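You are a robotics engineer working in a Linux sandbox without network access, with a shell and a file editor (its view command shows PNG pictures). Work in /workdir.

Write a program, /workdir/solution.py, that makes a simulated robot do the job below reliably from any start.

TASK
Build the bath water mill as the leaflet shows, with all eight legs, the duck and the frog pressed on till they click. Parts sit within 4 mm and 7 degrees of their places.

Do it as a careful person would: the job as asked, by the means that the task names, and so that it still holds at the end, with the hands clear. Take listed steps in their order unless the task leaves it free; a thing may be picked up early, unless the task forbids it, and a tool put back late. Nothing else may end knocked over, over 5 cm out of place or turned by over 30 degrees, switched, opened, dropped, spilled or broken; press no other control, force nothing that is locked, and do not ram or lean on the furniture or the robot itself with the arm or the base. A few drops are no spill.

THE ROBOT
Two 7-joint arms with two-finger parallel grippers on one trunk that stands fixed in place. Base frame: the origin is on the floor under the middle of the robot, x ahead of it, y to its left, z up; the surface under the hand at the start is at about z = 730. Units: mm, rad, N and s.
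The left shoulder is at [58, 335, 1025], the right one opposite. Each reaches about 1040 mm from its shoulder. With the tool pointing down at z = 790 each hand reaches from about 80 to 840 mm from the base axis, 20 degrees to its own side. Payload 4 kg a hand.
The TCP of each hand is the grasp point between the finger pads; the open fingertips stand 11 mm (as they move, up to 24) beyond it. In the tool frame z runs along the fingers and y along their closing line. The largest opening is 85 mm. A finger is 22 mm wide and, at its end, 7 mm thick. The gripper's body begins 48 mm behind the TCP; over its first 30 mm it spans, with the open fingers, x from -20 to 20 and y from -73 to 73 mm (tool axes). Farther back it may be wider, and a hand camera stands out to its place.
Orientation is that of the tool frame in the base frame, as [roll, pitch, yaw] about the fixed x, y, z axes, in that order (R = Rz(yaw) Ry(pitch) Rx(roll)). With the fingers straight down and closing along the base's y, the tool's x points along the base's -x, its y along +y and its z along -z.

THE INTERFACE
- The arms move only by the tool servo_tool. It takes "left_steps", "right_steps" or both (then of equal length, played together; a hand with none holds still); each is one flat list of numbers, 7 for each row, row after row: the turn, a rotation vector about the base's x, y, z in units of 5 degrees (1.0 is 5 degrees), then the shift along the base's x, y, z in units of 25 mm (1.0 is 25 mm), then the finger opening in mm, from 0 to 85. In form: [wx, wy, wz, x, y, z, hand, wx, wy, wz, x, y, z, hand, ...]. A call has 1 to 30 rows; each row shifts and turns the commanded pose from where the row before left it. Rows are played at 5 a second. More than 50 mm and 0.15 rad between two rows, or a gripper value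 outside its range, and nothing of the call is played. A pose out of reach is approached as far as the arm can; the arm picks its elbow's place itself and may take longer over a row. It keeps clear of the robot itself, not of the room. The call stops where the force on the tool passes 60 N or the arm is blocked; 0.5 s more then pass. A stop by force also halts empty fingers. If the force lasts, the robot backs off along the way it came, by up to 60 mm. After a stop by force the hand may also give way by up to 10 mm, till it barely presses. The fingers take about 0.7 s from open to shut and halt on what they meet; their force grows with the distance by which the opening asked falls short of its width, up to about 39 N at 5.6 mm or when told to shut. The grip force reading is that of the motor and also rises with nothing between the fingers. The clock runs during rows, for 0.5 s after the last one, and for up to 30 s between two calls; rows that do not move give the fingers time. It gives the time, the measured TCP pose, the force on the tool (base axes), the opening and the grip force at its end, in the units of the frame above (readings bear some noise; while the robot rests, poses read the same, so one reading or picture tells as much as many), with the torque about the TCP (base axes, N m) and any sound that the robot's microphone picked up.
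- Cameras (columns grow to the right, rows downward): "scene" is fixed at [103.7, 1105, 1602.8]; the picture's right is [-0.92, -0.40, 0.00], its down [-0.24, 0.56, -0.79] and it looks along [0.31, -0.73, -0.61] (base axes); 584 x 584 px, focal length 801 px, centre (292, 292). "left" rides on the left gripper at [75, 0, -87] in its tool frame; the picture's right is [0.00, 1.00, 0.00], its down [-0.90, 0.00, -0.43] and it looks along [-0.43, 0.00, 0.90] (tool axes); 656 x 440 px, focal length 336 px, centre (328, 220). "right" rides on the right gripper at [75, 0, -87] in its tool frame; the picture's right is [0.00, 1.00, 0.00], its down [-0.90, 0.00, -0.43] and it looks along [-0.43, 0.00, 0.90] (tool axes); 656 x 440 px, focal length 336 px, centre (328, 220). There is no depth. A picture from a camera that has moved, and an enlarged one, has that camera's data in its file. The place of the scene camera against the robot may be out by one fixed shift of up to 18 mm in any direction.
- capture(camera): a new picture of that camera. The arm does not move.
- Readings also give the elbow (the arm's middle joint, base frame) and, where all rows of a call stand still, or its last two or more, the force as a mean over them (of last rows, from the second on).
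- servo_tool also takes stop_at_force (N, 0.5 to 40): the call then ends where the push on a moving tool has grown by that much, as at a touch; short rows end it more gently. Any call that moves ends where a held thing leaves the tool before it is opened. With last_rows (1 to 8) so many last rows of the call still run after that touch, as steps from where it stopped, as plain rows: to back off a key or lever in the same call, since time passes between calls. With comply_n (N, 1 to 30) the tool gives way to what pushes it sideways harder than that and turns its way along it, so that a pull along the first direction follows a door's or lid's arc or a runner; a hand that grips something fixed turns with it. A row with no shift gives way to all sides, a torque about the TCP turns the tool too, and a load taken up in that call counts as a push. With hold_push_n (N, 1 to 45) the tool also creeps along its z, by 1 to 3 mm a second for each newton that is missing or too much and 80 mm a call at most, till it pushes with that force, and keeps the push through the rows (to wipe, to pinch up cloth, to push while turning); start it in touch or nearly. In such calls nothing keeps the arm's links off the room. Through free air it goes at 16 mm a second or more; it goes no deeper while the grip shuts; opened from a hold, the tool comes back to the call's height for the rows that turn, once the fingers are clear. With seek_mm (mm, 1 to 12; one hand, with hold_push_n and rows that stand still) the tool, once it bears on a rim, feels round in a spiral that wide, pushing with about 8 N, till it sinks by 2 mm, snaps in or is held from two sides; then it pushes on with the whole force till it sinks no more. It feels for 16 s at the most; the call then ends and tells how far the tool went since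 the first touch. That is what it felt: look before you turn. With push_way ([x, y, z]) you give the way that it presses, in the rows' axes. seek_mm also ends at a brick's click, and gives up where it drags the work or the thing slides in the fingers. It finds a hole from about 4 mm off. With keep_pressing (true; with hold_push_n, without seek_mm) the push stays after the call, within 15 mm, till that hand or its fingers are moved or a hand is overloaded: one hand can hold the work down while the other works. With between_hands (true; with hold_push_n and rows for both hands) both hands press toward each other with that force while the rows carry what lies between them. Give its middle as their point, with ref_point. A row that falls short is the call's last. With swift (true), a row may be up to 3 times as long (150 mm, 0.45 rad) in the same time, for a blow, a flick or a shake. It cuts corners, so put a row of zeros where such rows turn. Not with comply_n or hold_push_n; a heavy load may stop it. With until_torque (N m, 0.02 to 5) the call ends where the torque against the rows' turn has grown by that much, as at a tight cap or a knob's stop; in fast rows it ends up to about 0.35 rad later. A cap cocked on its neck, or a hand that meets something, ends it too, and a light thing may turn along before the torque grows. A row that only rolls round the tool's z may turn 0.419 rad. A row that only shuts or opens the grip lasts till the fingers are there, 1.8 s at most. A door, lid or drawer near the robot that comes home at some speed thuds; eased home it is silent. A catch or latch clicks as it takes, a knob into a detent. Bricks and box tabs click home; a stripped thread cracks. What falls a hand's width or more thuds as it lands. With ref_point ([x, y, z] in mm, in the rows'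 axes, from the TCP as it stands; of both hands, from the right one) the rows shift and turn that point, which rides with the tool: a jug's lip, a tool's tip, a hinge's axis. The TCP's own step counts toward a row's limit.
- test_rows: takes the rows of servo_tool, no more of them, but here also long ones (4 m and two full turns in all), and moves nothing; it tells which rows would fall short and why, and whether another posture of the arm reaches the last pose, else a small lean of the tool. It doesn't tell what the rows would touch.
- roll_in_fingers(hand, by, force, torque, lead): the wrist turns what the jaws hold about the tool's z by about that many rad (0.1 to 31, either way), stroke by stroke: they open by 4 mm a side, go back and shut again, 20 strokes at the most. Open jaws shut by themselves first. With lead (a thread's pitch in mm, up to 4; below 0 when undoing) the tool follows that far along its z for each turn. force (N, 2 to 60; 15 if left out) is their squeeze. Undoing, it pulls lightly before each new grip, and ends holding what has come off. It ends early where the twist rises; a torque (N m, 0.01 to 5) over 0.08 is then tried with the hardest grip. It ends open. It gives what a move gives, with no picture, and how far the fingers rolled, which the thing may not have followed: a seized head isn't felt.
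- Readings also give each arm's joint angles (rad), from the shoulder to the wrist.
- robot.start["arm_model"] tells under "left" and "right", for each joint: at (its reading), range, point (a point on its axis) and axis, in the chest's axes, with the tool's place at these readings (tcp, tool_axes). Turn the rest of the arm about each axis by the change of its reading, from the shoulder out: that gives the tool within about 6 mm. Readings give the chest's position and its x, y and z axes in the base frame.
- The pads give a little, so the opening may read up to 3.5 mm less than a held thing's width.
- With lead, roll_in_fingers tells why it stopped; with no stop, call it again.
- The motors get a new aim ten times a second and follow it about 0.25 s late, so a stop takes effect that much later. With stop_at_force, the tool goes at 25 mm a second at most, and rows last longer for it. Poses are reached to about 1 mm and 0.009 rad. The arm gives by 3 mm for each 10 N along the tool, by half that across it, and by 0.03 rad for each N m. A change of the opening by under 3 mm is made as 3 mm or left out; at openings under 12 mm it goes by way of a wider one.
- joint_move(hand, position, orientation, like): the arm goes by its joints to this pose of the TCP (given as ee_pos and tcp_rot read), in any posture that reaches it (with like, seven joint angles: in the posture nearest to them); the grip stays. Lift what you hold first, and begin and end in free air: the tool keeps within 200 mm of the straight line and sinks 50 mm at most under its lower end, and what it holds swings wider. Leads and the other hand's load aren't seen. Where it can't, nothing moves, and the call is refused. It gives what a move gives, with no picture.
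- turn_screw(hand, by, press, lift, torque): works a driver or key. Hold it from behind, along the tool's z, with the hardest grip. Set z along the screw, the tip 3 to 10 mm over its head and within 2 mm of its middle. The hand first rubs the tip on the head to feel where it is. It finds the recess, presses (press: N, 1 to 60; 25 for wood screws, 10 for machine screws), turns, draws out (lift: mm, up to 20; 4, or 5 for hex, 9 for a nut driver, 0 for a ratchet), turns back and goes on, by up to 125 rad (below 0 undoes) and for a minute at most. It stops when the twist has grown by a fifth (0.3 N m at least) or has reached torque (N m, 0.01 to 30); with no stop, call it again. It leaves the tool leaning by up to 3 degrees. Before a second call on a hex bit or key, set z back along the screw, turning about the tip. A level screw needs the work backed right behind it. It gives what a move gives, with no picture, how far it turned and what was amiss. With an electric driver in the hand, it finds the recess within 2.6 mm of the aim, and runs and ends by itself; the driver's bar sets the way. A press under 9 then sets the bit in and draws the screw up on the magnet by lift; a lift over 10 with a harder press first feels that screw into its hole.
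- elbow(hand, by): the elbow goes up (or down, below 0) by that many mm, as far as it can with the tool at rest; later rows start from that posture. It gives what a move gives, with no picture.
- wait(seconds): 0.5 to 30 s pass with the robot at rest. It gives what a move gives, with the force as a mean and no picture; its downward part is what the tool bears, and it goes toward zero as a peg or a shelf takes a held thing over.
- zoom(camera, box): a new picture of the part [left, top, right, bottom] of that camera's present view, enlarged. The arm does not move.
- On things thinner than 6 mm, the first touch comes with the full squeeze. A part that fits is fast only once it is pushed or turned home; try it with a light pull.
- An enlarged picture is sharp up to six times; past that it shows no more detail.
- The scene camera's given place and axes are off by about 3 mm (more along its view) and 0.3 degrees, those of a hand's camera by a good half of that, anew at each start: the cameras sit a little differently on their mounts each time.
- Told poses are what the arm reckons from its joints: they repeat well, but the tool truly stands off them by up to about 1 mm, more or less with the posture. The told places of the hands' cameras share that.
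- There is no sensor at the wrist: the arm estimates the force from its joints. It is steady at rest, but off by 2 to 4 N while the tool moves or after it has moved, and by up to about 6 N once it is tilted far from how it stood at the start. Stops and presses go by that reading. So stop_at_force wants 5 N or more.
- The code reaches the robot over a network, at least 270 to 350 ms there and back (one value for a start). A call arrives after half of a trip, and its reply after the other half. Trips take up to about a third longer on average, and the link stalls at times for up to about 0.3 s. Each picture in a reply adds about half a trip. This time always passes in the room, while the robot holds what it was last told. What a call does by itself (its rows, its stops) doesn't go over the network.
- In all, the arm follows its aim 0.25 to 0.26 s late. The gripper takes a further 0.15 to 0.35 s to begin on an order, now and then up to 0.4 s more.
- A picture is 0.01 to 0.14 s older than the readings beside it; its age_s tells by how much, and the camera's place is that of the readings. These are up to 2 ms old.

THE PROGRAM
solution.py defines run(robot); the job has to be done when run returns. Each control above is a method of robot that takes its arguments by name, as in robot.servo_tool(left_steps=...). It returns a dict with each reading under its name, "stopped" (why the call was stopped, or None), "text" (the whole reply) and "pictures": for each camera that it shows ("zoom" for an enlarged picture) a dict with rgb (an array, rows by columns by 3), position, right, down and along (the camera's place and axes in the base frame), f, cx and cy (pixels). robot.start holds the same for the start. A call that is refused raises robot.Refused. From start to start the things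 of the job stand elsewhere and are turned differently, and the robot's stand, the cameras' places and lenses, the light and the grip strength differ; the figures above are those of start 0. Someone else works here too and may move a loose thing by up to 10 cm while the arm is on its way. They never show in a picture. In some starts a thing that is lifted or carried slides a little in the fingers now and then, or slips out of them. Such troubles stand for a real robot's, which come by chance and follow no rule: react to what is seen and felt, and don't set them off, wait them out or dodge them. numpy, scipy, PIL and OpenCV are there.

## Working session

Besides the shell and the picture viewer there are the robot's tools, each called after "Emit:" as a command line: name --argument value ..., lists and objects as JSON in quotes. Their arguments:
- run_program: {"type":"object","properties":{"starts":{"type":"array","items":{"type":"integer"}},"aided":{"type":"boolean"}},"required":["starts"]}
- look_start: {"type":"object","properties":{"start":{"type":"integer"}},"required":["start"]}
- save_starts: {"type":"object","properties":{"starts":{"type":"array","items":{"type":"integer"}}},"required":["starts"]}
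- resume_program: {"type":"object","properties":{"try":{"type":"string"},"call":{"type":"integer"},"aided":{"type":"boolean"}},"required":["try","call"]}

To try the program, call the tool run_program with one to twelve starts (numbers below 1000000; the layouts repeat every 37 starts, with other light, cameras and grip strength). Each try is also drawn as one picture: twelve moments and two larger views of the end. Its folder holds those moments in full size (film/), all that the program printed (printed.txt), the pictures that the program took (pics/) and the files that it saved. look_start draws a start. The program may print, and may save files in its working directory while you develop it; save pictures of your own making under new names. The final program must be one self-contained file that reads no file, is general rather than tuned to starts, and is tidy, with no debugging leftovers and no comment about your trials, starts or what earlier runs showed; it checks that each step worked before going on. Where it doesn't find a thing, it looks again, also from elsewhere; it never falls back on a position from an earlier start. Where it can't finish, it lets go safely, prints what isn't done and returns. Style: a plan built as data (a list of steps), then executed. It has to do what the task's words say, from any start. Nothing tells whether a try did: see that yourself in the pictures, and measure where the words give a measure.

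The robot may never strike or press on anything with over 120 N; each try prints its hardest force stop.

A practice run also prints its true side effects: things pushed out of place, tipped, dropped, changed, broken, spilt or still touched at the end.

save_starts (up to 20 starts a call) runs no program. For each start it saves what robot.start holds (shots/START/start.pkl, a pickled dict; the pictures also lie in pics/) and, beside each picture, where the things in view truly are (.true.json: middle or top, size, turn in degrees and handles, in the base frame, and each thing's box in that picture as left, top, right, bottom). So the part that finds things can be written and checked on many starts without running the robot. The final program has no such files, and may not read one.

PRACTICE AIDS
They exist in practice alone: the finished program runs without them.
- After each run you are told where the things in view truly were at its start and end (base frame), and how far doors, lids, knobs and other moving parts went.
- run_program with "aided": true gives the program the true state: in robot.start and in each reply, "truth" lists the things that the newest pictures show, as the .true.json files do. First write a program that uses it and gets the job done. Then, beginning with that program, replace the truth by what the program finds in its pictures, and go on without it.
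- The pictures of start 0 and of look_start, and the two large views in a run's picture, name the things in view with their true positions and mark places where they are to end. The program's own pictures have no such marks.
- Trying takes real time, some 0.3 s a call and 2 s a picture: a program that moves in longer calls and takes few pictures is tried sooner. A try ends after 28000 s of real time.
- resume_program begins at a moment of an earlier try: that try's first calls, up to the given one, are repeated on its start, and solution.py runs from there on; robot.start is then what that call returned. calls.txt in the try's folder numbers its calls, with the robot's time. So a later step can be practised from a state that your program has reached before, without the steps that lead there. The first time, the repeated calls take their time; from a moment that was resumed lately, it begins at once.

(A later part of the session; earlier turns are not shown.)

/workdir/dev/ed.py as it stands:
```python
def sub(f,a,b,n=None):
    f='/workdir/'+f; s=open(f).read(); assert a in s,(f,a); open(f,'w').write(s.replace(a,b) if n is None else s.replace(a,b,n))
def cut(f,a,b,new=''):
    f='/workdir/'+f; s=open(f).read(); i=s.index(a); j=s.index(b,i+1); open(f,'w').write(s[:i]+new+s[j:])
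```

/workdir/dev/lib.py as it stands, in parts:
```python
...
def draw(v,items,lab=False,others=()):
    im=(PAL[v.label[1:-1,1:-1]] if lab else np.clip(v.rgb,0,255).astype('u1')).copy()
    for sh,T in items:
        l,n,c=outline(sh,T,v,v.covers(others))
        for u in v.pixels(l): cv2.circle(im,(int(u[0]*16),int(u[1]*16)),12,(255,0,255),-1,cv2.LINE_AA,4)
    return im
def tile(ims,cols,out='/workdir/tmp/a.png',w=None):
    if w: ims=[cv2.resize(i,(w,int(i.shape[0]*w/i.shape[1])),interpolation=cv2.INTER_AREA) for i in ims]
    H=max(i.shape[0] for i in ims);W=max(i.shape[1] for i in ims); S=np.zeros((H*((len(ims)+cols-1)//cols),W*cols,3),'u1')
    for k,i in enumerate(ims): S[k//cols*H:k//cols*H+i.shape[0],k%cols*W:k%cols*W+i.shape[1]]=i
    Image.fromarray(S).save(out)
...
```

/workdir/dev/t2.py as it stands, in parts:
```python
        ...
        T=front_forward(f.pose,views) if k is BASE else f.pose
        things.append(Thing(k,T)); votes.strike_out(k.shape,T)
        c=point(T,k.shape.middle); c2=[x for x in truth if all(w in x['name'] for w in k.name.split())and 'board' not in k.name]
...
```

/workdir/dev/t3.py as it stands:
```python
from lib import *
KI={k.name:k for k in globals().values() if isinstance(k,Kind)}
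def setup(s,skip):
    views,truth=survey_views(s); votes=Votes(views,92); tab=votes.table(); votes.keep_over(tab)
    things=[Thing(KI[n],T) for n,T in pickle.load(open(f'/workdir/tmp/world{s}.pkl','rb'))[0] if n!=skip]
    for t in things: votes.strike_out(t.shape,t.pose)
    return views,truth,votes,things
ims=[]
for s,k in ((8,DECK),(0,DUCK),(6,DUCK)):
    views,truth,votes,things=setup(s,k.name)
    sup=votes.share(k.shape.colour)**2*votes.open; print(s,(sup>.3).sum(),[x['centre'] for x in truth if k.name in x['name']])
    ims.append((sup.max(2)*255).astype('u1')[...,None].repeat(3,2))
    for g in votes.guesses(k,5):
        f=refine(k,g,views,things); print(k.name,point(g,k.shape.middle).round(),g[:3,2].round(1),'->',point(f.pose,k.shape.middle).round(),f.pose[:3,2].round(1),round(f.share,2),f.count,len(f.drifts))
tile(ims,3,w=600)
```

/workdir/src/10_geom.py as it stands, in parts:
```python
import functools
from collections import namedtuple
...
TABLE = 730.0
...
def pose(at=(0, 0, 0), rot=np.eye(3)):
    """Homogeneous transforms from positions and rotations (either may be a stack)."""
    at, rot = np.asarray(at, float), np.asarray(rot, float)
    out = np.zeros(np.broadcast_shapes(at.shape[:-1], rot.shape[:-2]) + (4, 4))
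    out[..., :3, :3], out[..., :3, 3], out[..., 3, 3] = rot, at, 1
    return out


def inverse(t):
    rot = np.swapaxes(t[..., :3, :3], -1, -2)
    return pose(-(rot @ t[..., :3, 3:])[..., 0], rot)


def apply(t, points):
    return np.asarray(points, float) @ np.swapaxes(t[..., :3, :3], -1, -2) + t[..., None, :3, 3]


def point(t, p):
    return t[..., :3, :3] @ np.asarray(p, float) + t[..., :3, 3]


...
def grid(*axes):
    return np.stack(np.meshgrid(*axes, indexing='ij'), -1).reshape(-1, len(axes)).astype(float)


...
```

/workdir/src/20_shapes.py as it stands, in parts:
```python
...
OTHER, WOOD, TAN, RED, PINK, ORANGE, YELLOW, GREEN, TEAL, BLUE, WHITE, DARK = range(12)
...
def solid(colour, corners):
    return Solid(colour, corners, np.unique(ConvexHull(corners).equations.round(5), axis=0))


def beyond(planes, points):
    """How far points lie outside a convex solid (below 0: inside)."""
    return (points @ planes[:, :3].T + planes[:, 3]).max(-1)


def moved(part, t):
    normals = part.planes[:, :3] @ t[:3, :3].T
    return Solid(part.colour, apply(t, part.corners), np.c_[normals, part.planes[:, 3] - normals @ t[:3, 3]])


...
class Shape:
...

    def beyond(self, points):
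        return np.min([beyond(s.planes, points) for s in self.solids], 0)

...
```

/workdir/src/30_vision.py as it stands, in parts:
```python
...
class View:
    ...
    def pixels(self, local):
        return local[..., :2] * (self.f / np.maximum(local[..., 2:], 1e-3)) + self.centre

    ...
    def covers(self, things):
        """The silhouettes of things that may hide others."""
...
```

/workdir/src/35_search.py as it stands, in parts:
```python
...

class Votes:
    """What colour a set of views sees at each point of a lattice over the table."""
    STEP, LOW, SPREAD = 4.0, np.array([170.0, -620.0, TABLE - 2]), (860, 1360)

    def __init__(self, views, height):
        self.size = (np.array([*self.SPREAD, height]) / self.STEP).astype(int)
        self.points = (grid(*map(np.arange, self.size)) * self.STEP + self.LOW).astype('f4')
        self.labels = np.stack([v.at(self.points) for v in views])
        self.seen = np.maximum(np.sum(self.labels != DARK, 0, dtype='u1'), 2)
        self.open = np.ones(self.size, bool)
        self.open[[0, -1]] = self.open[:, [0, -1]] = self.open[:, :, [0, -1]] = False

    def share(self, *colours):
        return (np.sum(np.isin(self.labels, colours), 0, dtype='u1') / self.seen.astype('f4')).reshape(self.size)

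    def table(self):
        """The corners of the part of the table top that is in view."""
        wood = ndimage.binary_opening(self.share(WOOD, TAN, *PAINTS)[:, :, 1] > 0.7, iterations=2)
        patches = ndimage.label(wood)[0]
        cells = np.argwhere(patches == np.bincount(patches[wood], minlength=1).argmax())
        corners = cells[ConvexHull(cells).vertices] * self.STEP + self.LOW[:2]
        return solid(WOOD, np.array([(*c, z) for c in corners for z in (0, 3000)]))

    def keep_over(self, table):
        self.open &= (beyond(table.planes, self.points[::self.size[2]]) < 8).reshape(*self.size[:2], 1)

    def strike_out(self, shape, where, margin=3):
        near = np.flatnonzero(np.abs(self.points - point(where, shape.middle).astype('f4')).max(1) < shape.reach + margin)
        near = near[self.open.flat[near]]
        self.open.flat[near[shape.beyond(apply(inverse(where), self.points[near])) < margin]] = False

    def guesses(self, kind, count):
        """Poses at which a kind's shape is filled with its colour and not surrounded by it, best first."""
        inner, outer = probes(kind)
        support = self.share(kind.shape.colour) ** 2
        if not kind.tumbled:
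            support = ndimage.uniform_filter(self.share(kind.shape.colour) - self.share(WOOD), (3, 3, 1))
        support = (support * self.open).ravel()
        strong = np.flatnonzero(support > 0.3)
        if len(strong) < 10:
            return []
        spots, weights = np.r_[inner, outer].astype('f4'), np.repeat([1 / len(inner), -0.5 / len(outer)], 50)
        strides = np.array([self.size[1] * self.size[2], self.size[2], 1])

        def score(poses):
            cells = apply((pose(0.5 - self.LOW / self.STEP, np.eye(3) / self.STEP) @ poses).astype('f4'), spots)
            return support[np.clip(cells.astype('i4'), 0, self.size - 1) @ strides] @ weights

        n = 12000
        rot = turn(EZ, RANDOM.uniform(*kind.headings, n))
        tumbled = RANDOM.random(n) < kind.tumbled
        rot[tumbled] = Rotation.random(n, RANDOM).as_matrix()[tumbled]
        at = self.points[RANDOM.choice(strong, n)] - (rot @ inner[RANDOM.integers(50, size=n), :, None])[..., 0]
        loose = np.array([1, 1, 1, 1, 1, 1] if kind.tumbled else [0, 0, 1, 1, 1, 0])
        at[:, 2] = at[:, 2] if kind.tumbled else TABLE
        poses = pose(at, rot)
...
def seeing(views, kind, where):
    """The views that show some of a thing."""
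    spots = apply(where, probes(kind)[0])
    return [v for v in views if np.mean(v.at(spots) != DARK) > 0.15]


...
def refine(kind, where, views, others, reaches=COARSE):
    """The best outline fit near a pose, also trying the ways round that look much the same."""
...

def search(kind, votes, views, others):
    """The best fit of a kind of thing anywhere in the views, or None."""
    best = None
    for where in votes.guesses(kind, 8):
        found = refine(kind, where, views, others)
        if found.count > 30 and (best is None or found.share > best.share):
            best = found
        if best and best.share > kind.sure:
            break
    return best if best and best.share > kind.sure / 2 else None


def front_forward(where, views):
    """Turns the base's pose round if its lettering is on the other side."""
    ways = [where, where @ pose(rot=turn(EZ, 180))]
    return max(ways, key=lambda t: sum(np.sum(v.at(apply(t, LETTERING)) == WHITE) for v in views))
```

View /workdir/tmp/a.png

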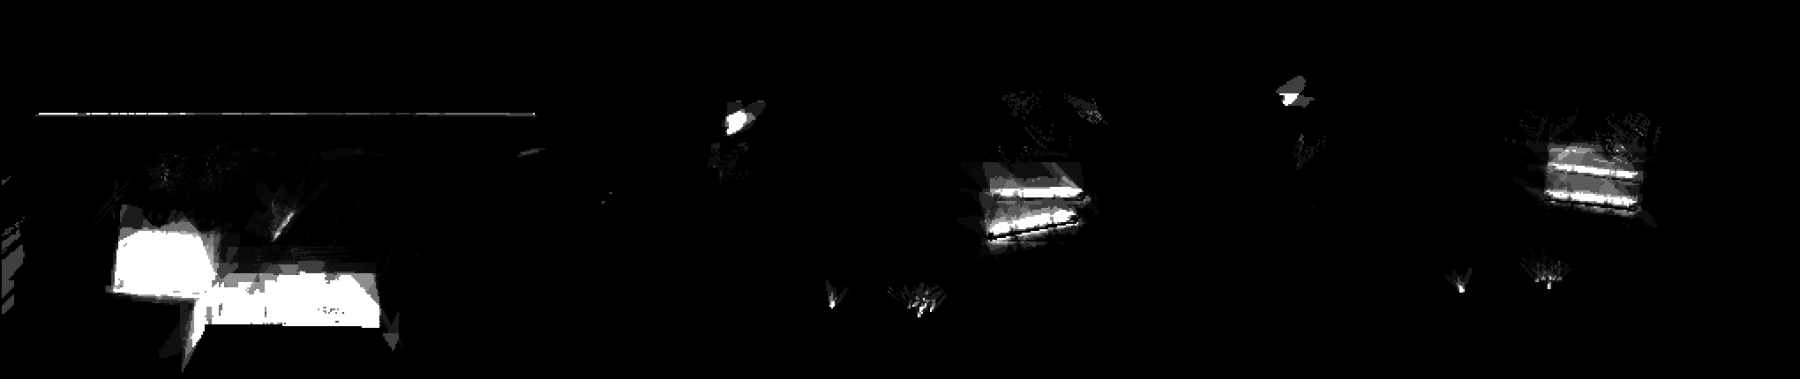

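```bash
cd /workdir/dev; python - <<'E'
from ed import *
S='src/35_search.py'
cut(S,'class Votes','    def guesses','''class Votes:
    """What colours a set of views sees at each point of a lattice over the table."""
    STEP, LOW, SPREAD = 4.0, np.array([170.0, -620.0, TABLE - 2]), (860, 1360)

    def __init__(self, views, height):
        self.size = (np.array([*self.SPREAD, height]) / self.STEP).astype(int)
        self.points = (grid(*map(np.arange, self.size)) * self.STEP + self.LOW).astype('f4')
        self.views = [copy.copy(v) for v in views]
        self.labels = np.stack([v.at(self.points) for v in views])
        self.open = np.ones(self.size, bool)
        self.open[[0, -1]] = self.open[:, [0, -1]] = self.open[:, :, [0, -1]] = False

    def share(self, *colours):
        """The share of the views that see one of these colours, among those that see the point at all."""
        some = np.flatnonzero(np.any([(self.labels == c).any(0) for c in colours], 0) & self.open.ravel())
        labels = np.stack([v.at(self.points[some]) for v in self.views])
        share = np.zeros(self.size, 'f4')
        share.flat[some] = np.isin(labels, colours).sum(0) / np.maximum(np.sum(labels != DARK, 0), 2)
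        return share

    def table(self):
        """The part of the table top that is in view, as a prism."""
        labels = self.labels[:, 1::self.size[2]]
        wood = np.isin(labels, (WOOD, TAN, *PAINTS)).sum(0) > 0.7 * np.sum(labels != DARK, 0)
        wood = ndimage.binary_opening(wood.reshape(self.size[:2]), iterations=3)
        patches = ndimage.label(wood)[0]
        cells = np.argwhere(patches == np.bincount(patches[wood], minlength=1).argmax())
        corners = cells[ConvexHull(cells).vertices] * self.STEP + self.LOW[:2]
        return solid(WOOD, np.array([(*c, z) for c in corners for z in (0, 3000)]))

    def keep_over(self, table):
        self.open &= (beyond(table.planes, self.points[::self.size[2]]) < 15).reshape(*self.size[:2], 1)

    def strike_out(self, thing):
        """Takes a known thing's room and pixels out of the vote."""
        corners = apply(thing.pose, thing.shape.corners)
        low, high = (np.clip((c - self.LOW) / self.STEP, 0, self.size).astype(int)
                     for c in (corners.min(0), corners.max(0) + 2 * self.STEP))
        box = tuple(map(slice, low, high))
        self.open[box] &= thing.shape.beyond(self.points.reshape(*self.size, 3)[box], thing.pose) > 1
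        for view in self.views if thing.shape.colour != TAN else ():
            mask = np.zeros(view.label.shape, 'u1')
            for s in view.covers([thing]):
                cv2.fillConvexPoly(mask, np.clip(view.pixels(s.corners) + 1.5, -2e4, 2e4).astype('i4'), 1)
            mask = (cv2.dilate(mask, np.ones((7, 7), 'u1')) > 0) & (view.label == thing.shape.colour)
            view.label = np.where(mask, np.uint8(DARK), view.label)

''')
sub(S,"support = (support * self.open).ravel()","support = support.ravel()")
sub('src/10_geom.py','import functools','import copy\nimport functools')
sub('src/20_shapes.py','''    def beyond(self, points):
        return np.min([beyond(s.planes, points) for s in self.solids], 0)''','''    def beyond(self, points, where=np.eye(4)):
        return np.min([beyond(moved(s, where).planes, points) for s in self.solids], 0)''')
cut(S,'def search(','def front_forward','''def search(kind, votes, views, others):
    """The best fit of a kind of thing anywhere in the views, or None."""
    best = Fit(None, kind.sure / 2, 0, ())
    for _ in range(3):
        for where in votes.guesses(kind, 6):
            found = refine(kind, where, views, others)
            if found.count > 30 and found.share > best.share:
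                best = found
            if best.share > kind.sure:
                return best
        if best.share > 0.75 * kind.sure:
            break
    return best if best.count else None


''')
sub('dev/t2.py','votes.strike_out(k.shape,T)','votes.strike_out(things[-1])')
sub('dev/t3.py','votes.strike_out(t.shape,t.pose)','votes.strike_out(t)')
E
python t2.py 3 6 8 0 1 2 4 5 7; cat > t4.py <<'E'
exec(open('t3.py').read().split('ims=[]')[0])
views,truth,votes,things=setup(3,'')
t=min([t for t in things if t.kind is RED_LEG],key=lambda t:np.linalg.norm(t.pose[:2,3]-(468,387))); o=[x for x in things if x is not t]
ims=[]
for T in (t.pose,t.pose@RED_LEG.lookalikes[0]):
    vs=seeing(views,RED_LEG,T); f=fit(t.shape,T,vs,o); print(f.share,f.count,point(f.pose,t.shape.middle))
    for v in vs[:5]:
        u=v.pixels(point(inverse(v.camera),point(T,t.shape.middle))).astype(int); im=np.pad(draw(v,[(t.shape,f.pose)],others=o),((50,50),(50,50),(0,0)))
        ims.append(cv2.resize(im[u[1]:u[1]+100,u[0]:u[0]+100],None,fx=3,fy=3,interpolation=cv2.INTER_CUBIC))
tile(ims,len(ims)//2)
E
python t4.py
```

```text
3 votes 0.7 all 8.8 edge 286.0 lea:62|bas:95 e1.6 y-0.4|leg:67|whe:62|dec:82 e2.3|ora:75 e2.4|pin:75 e2.0|bea:78 e1.1|bea:78 e3.1|hop:81 e3.3|hop:85 e1.5|duc:92 e2.1|red:89 e0.9|red:69 e3.7|red:81 e0.9|red:77 e1.5|gre:90 e2.1|gre:91 e1.5|gre:91 e2.0|gre:85 e1.8|fro:76
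6 votes 0.7 all 9.3 edge 334.0 lea:77|bas:97 e1.7 y0.4|leg:77|whe:61|dec:79 e4.2|ora:74 e2.4|pin:70 e2.9|bea:83 e1.0|bea:76 e1.5|hop:90 e3.4|hop:78 e1.1|duck:NONE|red:87 e0.5|red:88 e0.9|red:84 e1.0|red:85 e0.7|gre:87 e0.4|gre:88 e0.9|gre:92 e0.7|gre:89 e0.7|fro:76
8 votes 0.8 all 14.0 edge 430.0 lea:73|bas:95 e1.5 y-0.1|leg:76|whe:60|dec:59 e2.8|ora:81 e2.1|pin:68 e3.5|bea:87 e1.2|bea:75 e1.0|hop:78 e1.5|hop:74 e3.1|duc:84|red:88 e0.7|red:78 e1.5|red:75 e1.1|red:81 e0.5|gre:91 e0.8|gre:82 e1.4|gre:92 e1.0|gre:81 e1.5|fro:72
0 votes 0.9 all 16.9 edge 382.0 lea:75|bas:97 e1.2 y0.1|leg:81|whe:60|dec:80 e2.3|ora:82 e2.3|pin:62 e1.8|bea:85 e2.0|bea:76 e1.6|hop:82 e2.1|hop:80 e1.4|duc:88|red:81 e0.7|red:85 e1.8|red:89 e0.9|red:88 e1.5|gre:92 e1.4|gre:88 e1.2|gre:93 e1.1|gre:92 e0.9|fro:79
1 votes 0.7 all 10.1 edge 382.0 lea:76|bas:94 e1.5 y0.4|leg:75|whe:59|dec:82 e2.5|ora:84 e1.1|pin:76 e1.9|bea:78 e2.1|bea:72 e2.3|hop:83 e1.8|hop:80 e1.2|duc:82|red:88 e2.0|red:85 e2.2|red:89 e2.3|red:86 e2.7|gre:89 e2.4|gre:87 e2.3|gre:83 e2.5|gre:89 e2.7|fro:76
2 votes 0.8 all 9.6 edge 382.0 lea:71|bas:93 e2.5 y-0.4|leg:72|whe:57|dec:75 e3.9|ora:80 e2.4|pin:69 e3.3|bea:78 e1.3|bea:78 e1.4|hop:90 e3.7|hop:80 e1.6|duc:89|red:80 e1.4|red:84 e1.9|red:86 e1.7|red:82 e1.3|gre:92 e1.3|gre:80 e1.7|gre:92 e0.9|gre:84 e1.0|fro:81
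4 votes 0.7 all 10.7 edge 334.0 lea:73|bas:97 e1.1 y-0.2|leg:80|whe:57|dec:80 e2.7|ora:82 e2.5|pin:69 e2.9|bea:83 e1.2|bea:69 e1.0|hop:79 e1.9|hop:67 e2.8|duc:87|red:94 e1.1|red:94 e0.8|red:73 e0.7|red:84 e1.3|gre:92 e0.4|gre:93 e0.6|gre:88 e1.2|gre:88 e0.4|fro:75
5 votes 0.8 all 10.5 edge 286.0 lea:73|bas:97 e1.3 y-0.4|leg:80|whe:61|dec:86 e1.6|ora:75 e1.8|pin:53 e1.6|bea:76 e2.4|bea:74 e1.2|hop:78 e1.9|hop:86 e4.3|duc:78|red:91 e1.2|red:95 e0.7|red:91 e0.7|red:85 e1.2|gre:91 e0.8|gre:88 e1.2|gre:82 e0.5|gre:86 e0.4|fro:85
7 votes 0.8 all 11.4 edge 334.0 lea:77|bas:98 e1.5 y0.2|leg:81|whe:64|dec:75 e3.3|ora:78 e1.2|pin:62 e1.1|bea:70 e1.7|bea:73 e1.8|hop:80 e2.1|hop:77 e1.6|duc:81|red:89 e1.7|red:87 e1.5|red:87 e1.2|red:83 e2.2|gre:88 e1.6|gre:94 e1.3|gre:75 e2.1|gre:86 e10.7|fro:73
0.7971014492753623 340 [467.56 386.61 747.38]
0.7124183006535948 301 [477.92 389.97 747.61]
```

View /workdir/tmp/a.png

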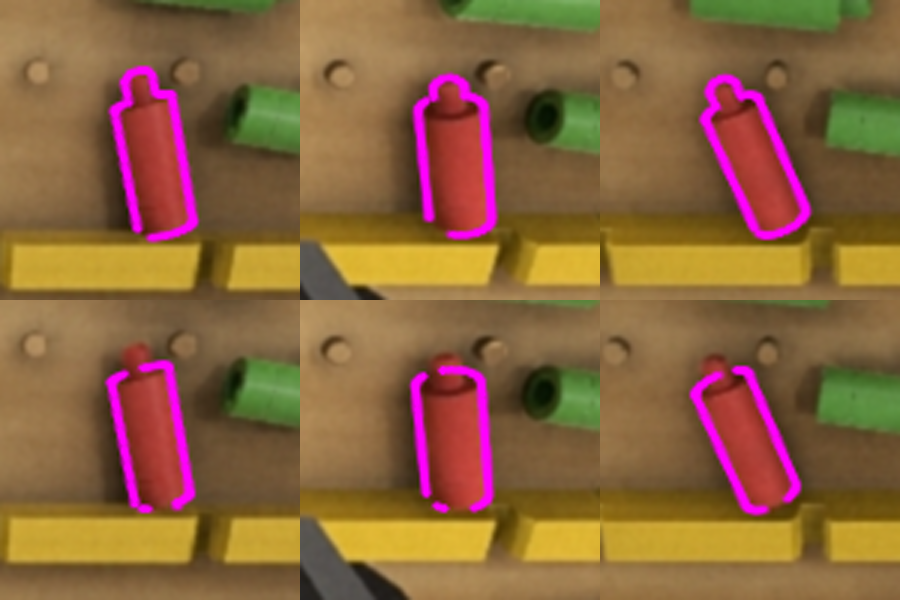

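```bash
cd /workdir; ls; wc -l src/*; cat src/10_geom.py src/20_shapes.py
```

```text
dev
old
ortho.py
pics
runs
sheet.py
shots
solution.py
src
start0
stats.py
tmp
   96 src/10_geom.py
  175 src/20_shapes.py
  240 src/30_vision.py
   46 src/33_kinds.py
  154 src/35_search.py
   61 src/40_chain.py
  772 total
import copy
import functools
from collections import namedtuple

import cv2
import numpy as np
from scipy import ndimage
from scipy.spatial import ConvexHull
from scipy.spatial.transform import Rotation

# ---------------------------------------------------------------- geometry

EX, EY, EZ = np.eye(3)
TABLE = 730.0


def unit(v):
    v = np.asarray(v, float)
    return v / np.maximum(np.linalg.norm(v, axis=-1, keepdims=True), 1e-12)


def turn(axis, degrees):
    """Rotation matrices about an axis; degrees may be an array."""
    return Rotation.from_rotvec(np.radians(np.multiply.outer(degrees, unit(axis)))).as_matrix()


def log_rot(rot):
    return Rotation.from_matrix(rot).as_rotvec()


def exp_rot(vec):
    return Rotation.from_rotvec(vec).as_matrix()


def angle(a, b):
    """Angle between two directions in degrees."""
    return np.degrees(np.arccos(np.clip(np.sum(unit(a) * unit(b), -1), -1, 1)))


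def align(a, b):
    """The least rotation that takes direction a to direction b."""
    return exp_rot(unit(np.cross(a, b) + 1e-12 * np.roll(a, 1)) * np.radians(angle(a, b)))


def pose(at=(0, 0, 0), rot=np.eye(3)):
    """Homogeneous transforms from positions and rotations (either may be a stack)."""
    at, rot = np.asarray(at, float), np.asarray(rot, float)
    out = np.zeros(np.broadcast_shapes(at.shape[:-1], rot.shape[:-2]) + (4, 4))
    out[..., :3, :3], out[..., :3, 3], out[..., 3, 3] = rot, at, 1
    return out


def inverse(t):
    rot = np.swapaxes(t[..., :3, :3], -1, -2)
    return pose(-(rot @ t[..., :3, 3:])[..., 0], rot)


def apply(t, points):
    return np.asarray(points, float) @ np.swapaxes(t[..., :3, :3], -1, -2) + t[..., None, :3, 3]


def point(t, p):
    return t[..., :3, :3] @ np.asarray(p, float) + t[..., :3, 3]


def shifted(t, by):
    return pose(t[..., :3, 3] + by, t[..., :3, :3])


def turned(t, rot, about):
    return pose(rot @ (t[:3, 3] - about) + about, rot @ t[:3, :3])


def heading(v):
    return np.degrees(np.arctan2(v[..., 1], v[..., 0]))


def grid(*axes):
    return np.stack(np.meshgrid(*axes, indexing='ij'), -1).reshape(-1, len(axes)).astype(float)


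def spins(axis, step):
    return pose(rot=turn(axis, np.arange(0, 360, step)))


def product(a, b):
    """Every transform of a times every transform of b."""
    return (a[:, None] @ b[None]).reshape(-1, 4, 4)


def apart(a, b):
    """Distance (mm) and angle (degrees) between poses."""
    trace = np.sum(a[..., :3, :3] * b[..., :3, :3], (-1, -2))
    return np.linalg.norm(a[..., :3, 3] - b[..., :3, 3], axis=-1), np.degrees(np.arccos(np.clip((trace - 1) / 2, -1, 1)))


# ---------------------------------------------------------------- shapes

OTHER, WOOD, TAN, RED, PINK, ORANGE, YELLOW, GREEN, TEAL, BLUE, WHITE, DARK = range(12)
Solid = namedtuple('Solid', 'colour corners planes')


def lathe(profile, at=(0, 0, 0), stretch=(1, 1, 1), sides=32):
    """Corners of a convex solid of revolution about z, from (radius, height) pairs."""
    a = np.arange(sides) * 2 * np.pi / sides
    rings = [np.stack([r * np.cos(a), r * np.sin(a), np.full(sides, z)], 1) for r, z in profile]
    return np.concatenate(rings) * stretch + at


def rod(r, z0, z1, x=0, y=0, sides=32):
    return lathe([(r, z0), (r, z1)], (x, y, 0), sides=sides)


def ball(radii, at):
    a = np.radians(np.arange(-81, 82, 18))
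    return lathe(zip(np.cos(a), np.sin(a)), at, radii, 16)


def stud(z, x=0, y=0):
    return lathe([(5, -1), (5, 9.4), (3.2, 11.5)], (x, y, z), sides=16)


def solid(colour, corners):
    return Solid(colour, corners, np.unique(ConvexHull(corners).equations.round(5), axis=0))


def beyond(planes, points):
    """How far points lie outside a convex solid (below 0: inside)."""
    return (points @ planes[:, :3].T + planes[:, 3]).max(-1)


def moved(part, t):
    normals = part.planes[:, :3] @ t[:3, :3].T
    return Solid(part.colour, apply(t, part.corners), np.c_[normals, part.planes[:, 3] - normals @ t[:3, 3]])


def skin(part, spacing):
    """Points all over a convex solid's surface."""
    low, high = part.corners.min(0), part.corners.max(0)
    points = grid(*(np.linspace(a, b, int((b - a) / spacing) + 2) for a, b in zip(low, high)))
    points = points[np.abs(beyond(part.planes, points) - 0.15 * spacing) < 0.6 * spacing]
    for _ in range(3):
        gaps = points @ part.planes[:, :3].T + part.planes[:, 3]
        points = points - part.planes[gaps.argmax(1), :3] * gaps.max(1)[:, None]
    return points


class Shape:
    """Convex solids and round holes. A solid of colour -c hides things like one of c but has no outline."""

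    def __init__(self, solids, holes=()):
        self.solids = [s if isinstance(s, Solid) else solid(*s) for s in solids]
        self.holes = list(holes)
        self.corners = np.concatenate([s.corners for s in self.solids])
        self.colour = self.solids[0].colour
        self.middle = (self.corners.min(0) + self.corners.max(0)) / 2
        self.reach = np.linalg.norm(self.corners - self.middle, axis=1).max()

    def beyond(self, points, where=np.eye(4)):
        return np.min([beyond(moved(s, where).planes, points) for s in self.solids], 0)

    def skin(self):
        return np.concatenate([skin(s, 6) for s in self.solids])


def joined(members):
    """One shape from (shape, pose) pairs."""
    return Shape([moved(s, t) for shape, t in members for s in shape.solids],
                 [(c, apply(t, top), apply(t, bottom)) for shape, t in members for c, top, bottom in shape.holes])


BASE_TOP, LEG_LENGTH, BEAM_HEIGHT, DECK_THICKNESS, PEDESTAL, HOPPER_STEM, AXLE_SEAT = 16.3, 49.5, 23.2, 6.8, 24.5, 15, 16
SPAN, BEAM_GAP, NOTCH, HOPPER_HOLE, CENTRE_LINE = 95, 36, 42, 58, 20
CORNERS = [(x, y) for x in (-SPAN, SPAN) for y in (-BEAM_GAP, BEAM_GAP)]
FROG_STUD, LETTERING = (-50, -52), grid(np.arange(0, 81, 2), np.arange(-60, -49, 2), [BASE_TOP])


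def base_shape():
    slab = np.concatenate([ball((5.6,) * 3, at) for at in grid((-114.4, 114.4), (-69.4, 69.4), (7.6, 10.8))])
    studs = [stud(BASE_TOP, x, y + CENTRE_LINE) for x, y in CORNERS] + [stud(BASE_TOP, *FROG_STUD)]
    return Shape([(TEAL, c) for c in [slab] + studs])


def leg_shape(colour):
    return Shape([(colour, rod(10.5, 0, LEG_LENGTH)), (colour, stud(LEG_LENGTH))])


def beam_shape():
    solids = [grid((-SPAN, SPAN), (-9, 9), (0, 12)), grid((6 - NOTCH, NOTCH - 6), (-9, 9), (0, 23))]
    for side in (-1, 1):
        solids += [grid((side * (NOTCH + 6), side * SPAN), (-9, 9), (0, 23)),
                   rod(11, 0, BEAM_HEIGHT, side * SPAN), stud(BEAM_HEIGHT, side * SPAN)]
    return Shape([(YELLOW, c) for c in solids])


def wheel_shape(colour):
    solids = [(colour, rod(36, 15.4, 18)), (colour, rod(36, -18, -15.4)), (-colour, rod(35.2, -17, 17)),
              (colour, lathe([(6.5, -25.3), (8, -23.8), (8, 23.8), (6.5, 25.3)], sides=16)),
              (colour, lathe([(3.3, -50), (4, -49.3), (4, 49.3), (3.3, 50)], sides=16))]
    return Shape([(c, corners @ turn(EX, 90)) for c, corners in solids])


def deck_shape():
    holes = [(6, x, y) for x, y in CORNERS] + [(8.75, x, 0) for x in (-HOPPER_HOLE, HOPPER_HOLE)]
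    return Shape([(WHITE, grid((-110, 110), (-49, 49), (0, DECK_THICKNESS))), (WHITE, rod(12, 1, PEDESTAL)),
                  (WHITE, stud(PEDESTAL))],
                 [(WHITE, *(lathe([(r, z)], (x, y, 0)) for z in (DECK_THICKNESS, 0))) for r, x, y in holes])


def hopper_shape():
    return Shape([(BLUE, lathe([(11.5, HOPPER_STEM), (27, 40), (27, 52)], sides=40)),
                  (BLUE, lathe([(6, 0), (7.5, 1.8), (7.5, HOPPER_STEM + 1)], sides=20))])


def frog_shape():
    solids = [(GREEN, lathe([(14.3, 12.35), (17.07, 18.5), (16.07, 27.55), (9.05, 35)])), (GREEN, rod(15.8, 0, 11.8))]
    for y in (-7.03, 7.03):
        white = lathe([(3.6, 0), (3.1, 1.2), (2, 2.2)], sides=16)[:, (2, 0, 1)] + (10.05, y, 35.2)
        solids += [(GREEN, ball((5.36,) * 3, (6.05, y, 35.06))), (WHITE, white)]
    return Shape(solids)


def duck_shape():
    body = lathe([(10.6, 11.65), (15.8, 17.6), (16.25, 24.6), (8.1, 34.1)], stretch=(1.31, 1, 1), sides=16)
    return Shape([(YELLOW, body), (YELLOW, rod(14, 0, 11.2)), (YELLOW, ball((10.23,) * 3, (10.5, 0, 40.2))),
                  (YELLOW, ball((6.05, 5.2, 5.2), (-20.6, 0, 30.3))), (ORANGE, ball((6, 5, 2.8), (21, 0, 38.5)))])


def leg_board_shape():
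    pegs = [rod(4.6, 7, 14, x, y, 12) for x in (-84, -28, 28, 84) for y in (-99, -44)]
    return Shape([(TAN, grid((-123, 123), (-128, 128), (0, 8)))] + [(-TAN, c) for c in pegs])


def wheel_board_shape():
    rests = [rod(13, 7, 26, x, -120, 16) for x in (-92, -2)]
    rests += [grid((x - 3, x + 3), (-15, 45), (7, 16)) for x in (-110, -64, 0, 44)]
    return Shape([(TAN, grid((-134.5, 134.5), (-160, 160), (0, 8)))] + [(-TAN, c) for c in rests])


def leaflet_shape():
    sheet = [(x + d, y, z) for x, z in ((0, 1), (163, 261)) for y in (-196, 196) for d in (0, 3)]
    behind = [(x, side * y, z) for x, y, z in ((4, 195, 1), (167, 195, 261), (400, 380, 0)) for side in (-1, 1)]
    return Shape([(WHITE, np.array(sheet, float)), (-DARK, np.array(behind, float))])


def tip(opening):
    """How far the fingertips stand beyond the TCP."""
    return np.sqrt(57.15 ** 2 - (opening / 2 - 5) ** 2) - 32.1


def pad_corners(y, z):
    arc = np.radians(np.arange(0, 91, 22.5))
    profile = [(6.1 + 4.8 * np.cos(a), 4.8 * np.sin(a) - 4.8) for a in arc] + [(10.9, -37.5)]
    return np.array([(side * x, b, z + c) for side in (-1, 1) for x, c in profile for b in y])


@functools.lru_cache(None)
def gripper(opening, sweep=0):
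    """The hand in the tool frame as (solid, coarseness); the fingers include sweep mm of opening a side."""
    y, out, z = opening / 2, opening / 2 + sweep, tip(opening)
    link = [(y + 4, z - 37.5), (out + 31, z - 39), (out + 31, z - 50), (68, -72), (68, -88), (10, -88), (10, -60)]
    finger = [(pad_corners((y, out + 7), z), 1), (grid((-7.5, 7.5), (y + 7, out + 13.5), (z - 39, z - 6.5)), 1),
              (np.array([(x, b, c) for x in (-19.5, 19.5) for b, c in link]), 2)]
    body = [(np.r_[grid((-20, 20), (-20, 20), [-48]), grid((-20, 20), (-42, 42), [-75])], 2),
            (lathe([(22, -78), (37.5, -90), (42, -140)], sides=12), 3), (grid((-54, -30), (-16, 16), (-127, -83)), 3),
            (np.r_[grid((69, 93), (-13, 13), (-111, -85)), grid((45, 80), (-13, 13), [-135])], 3),
            (grid((30, 80), (-45, 45), (-165, -135)), 4), (lathe([(48, -135), (55, -250), (68, -340)], sides=12), 6)]
    return [(solid(DARK, c * (1, side, 1)), k) for c, k in finger for side in (-1, 1)] + [(solid(DARK, c), k) for c, k in body]
```

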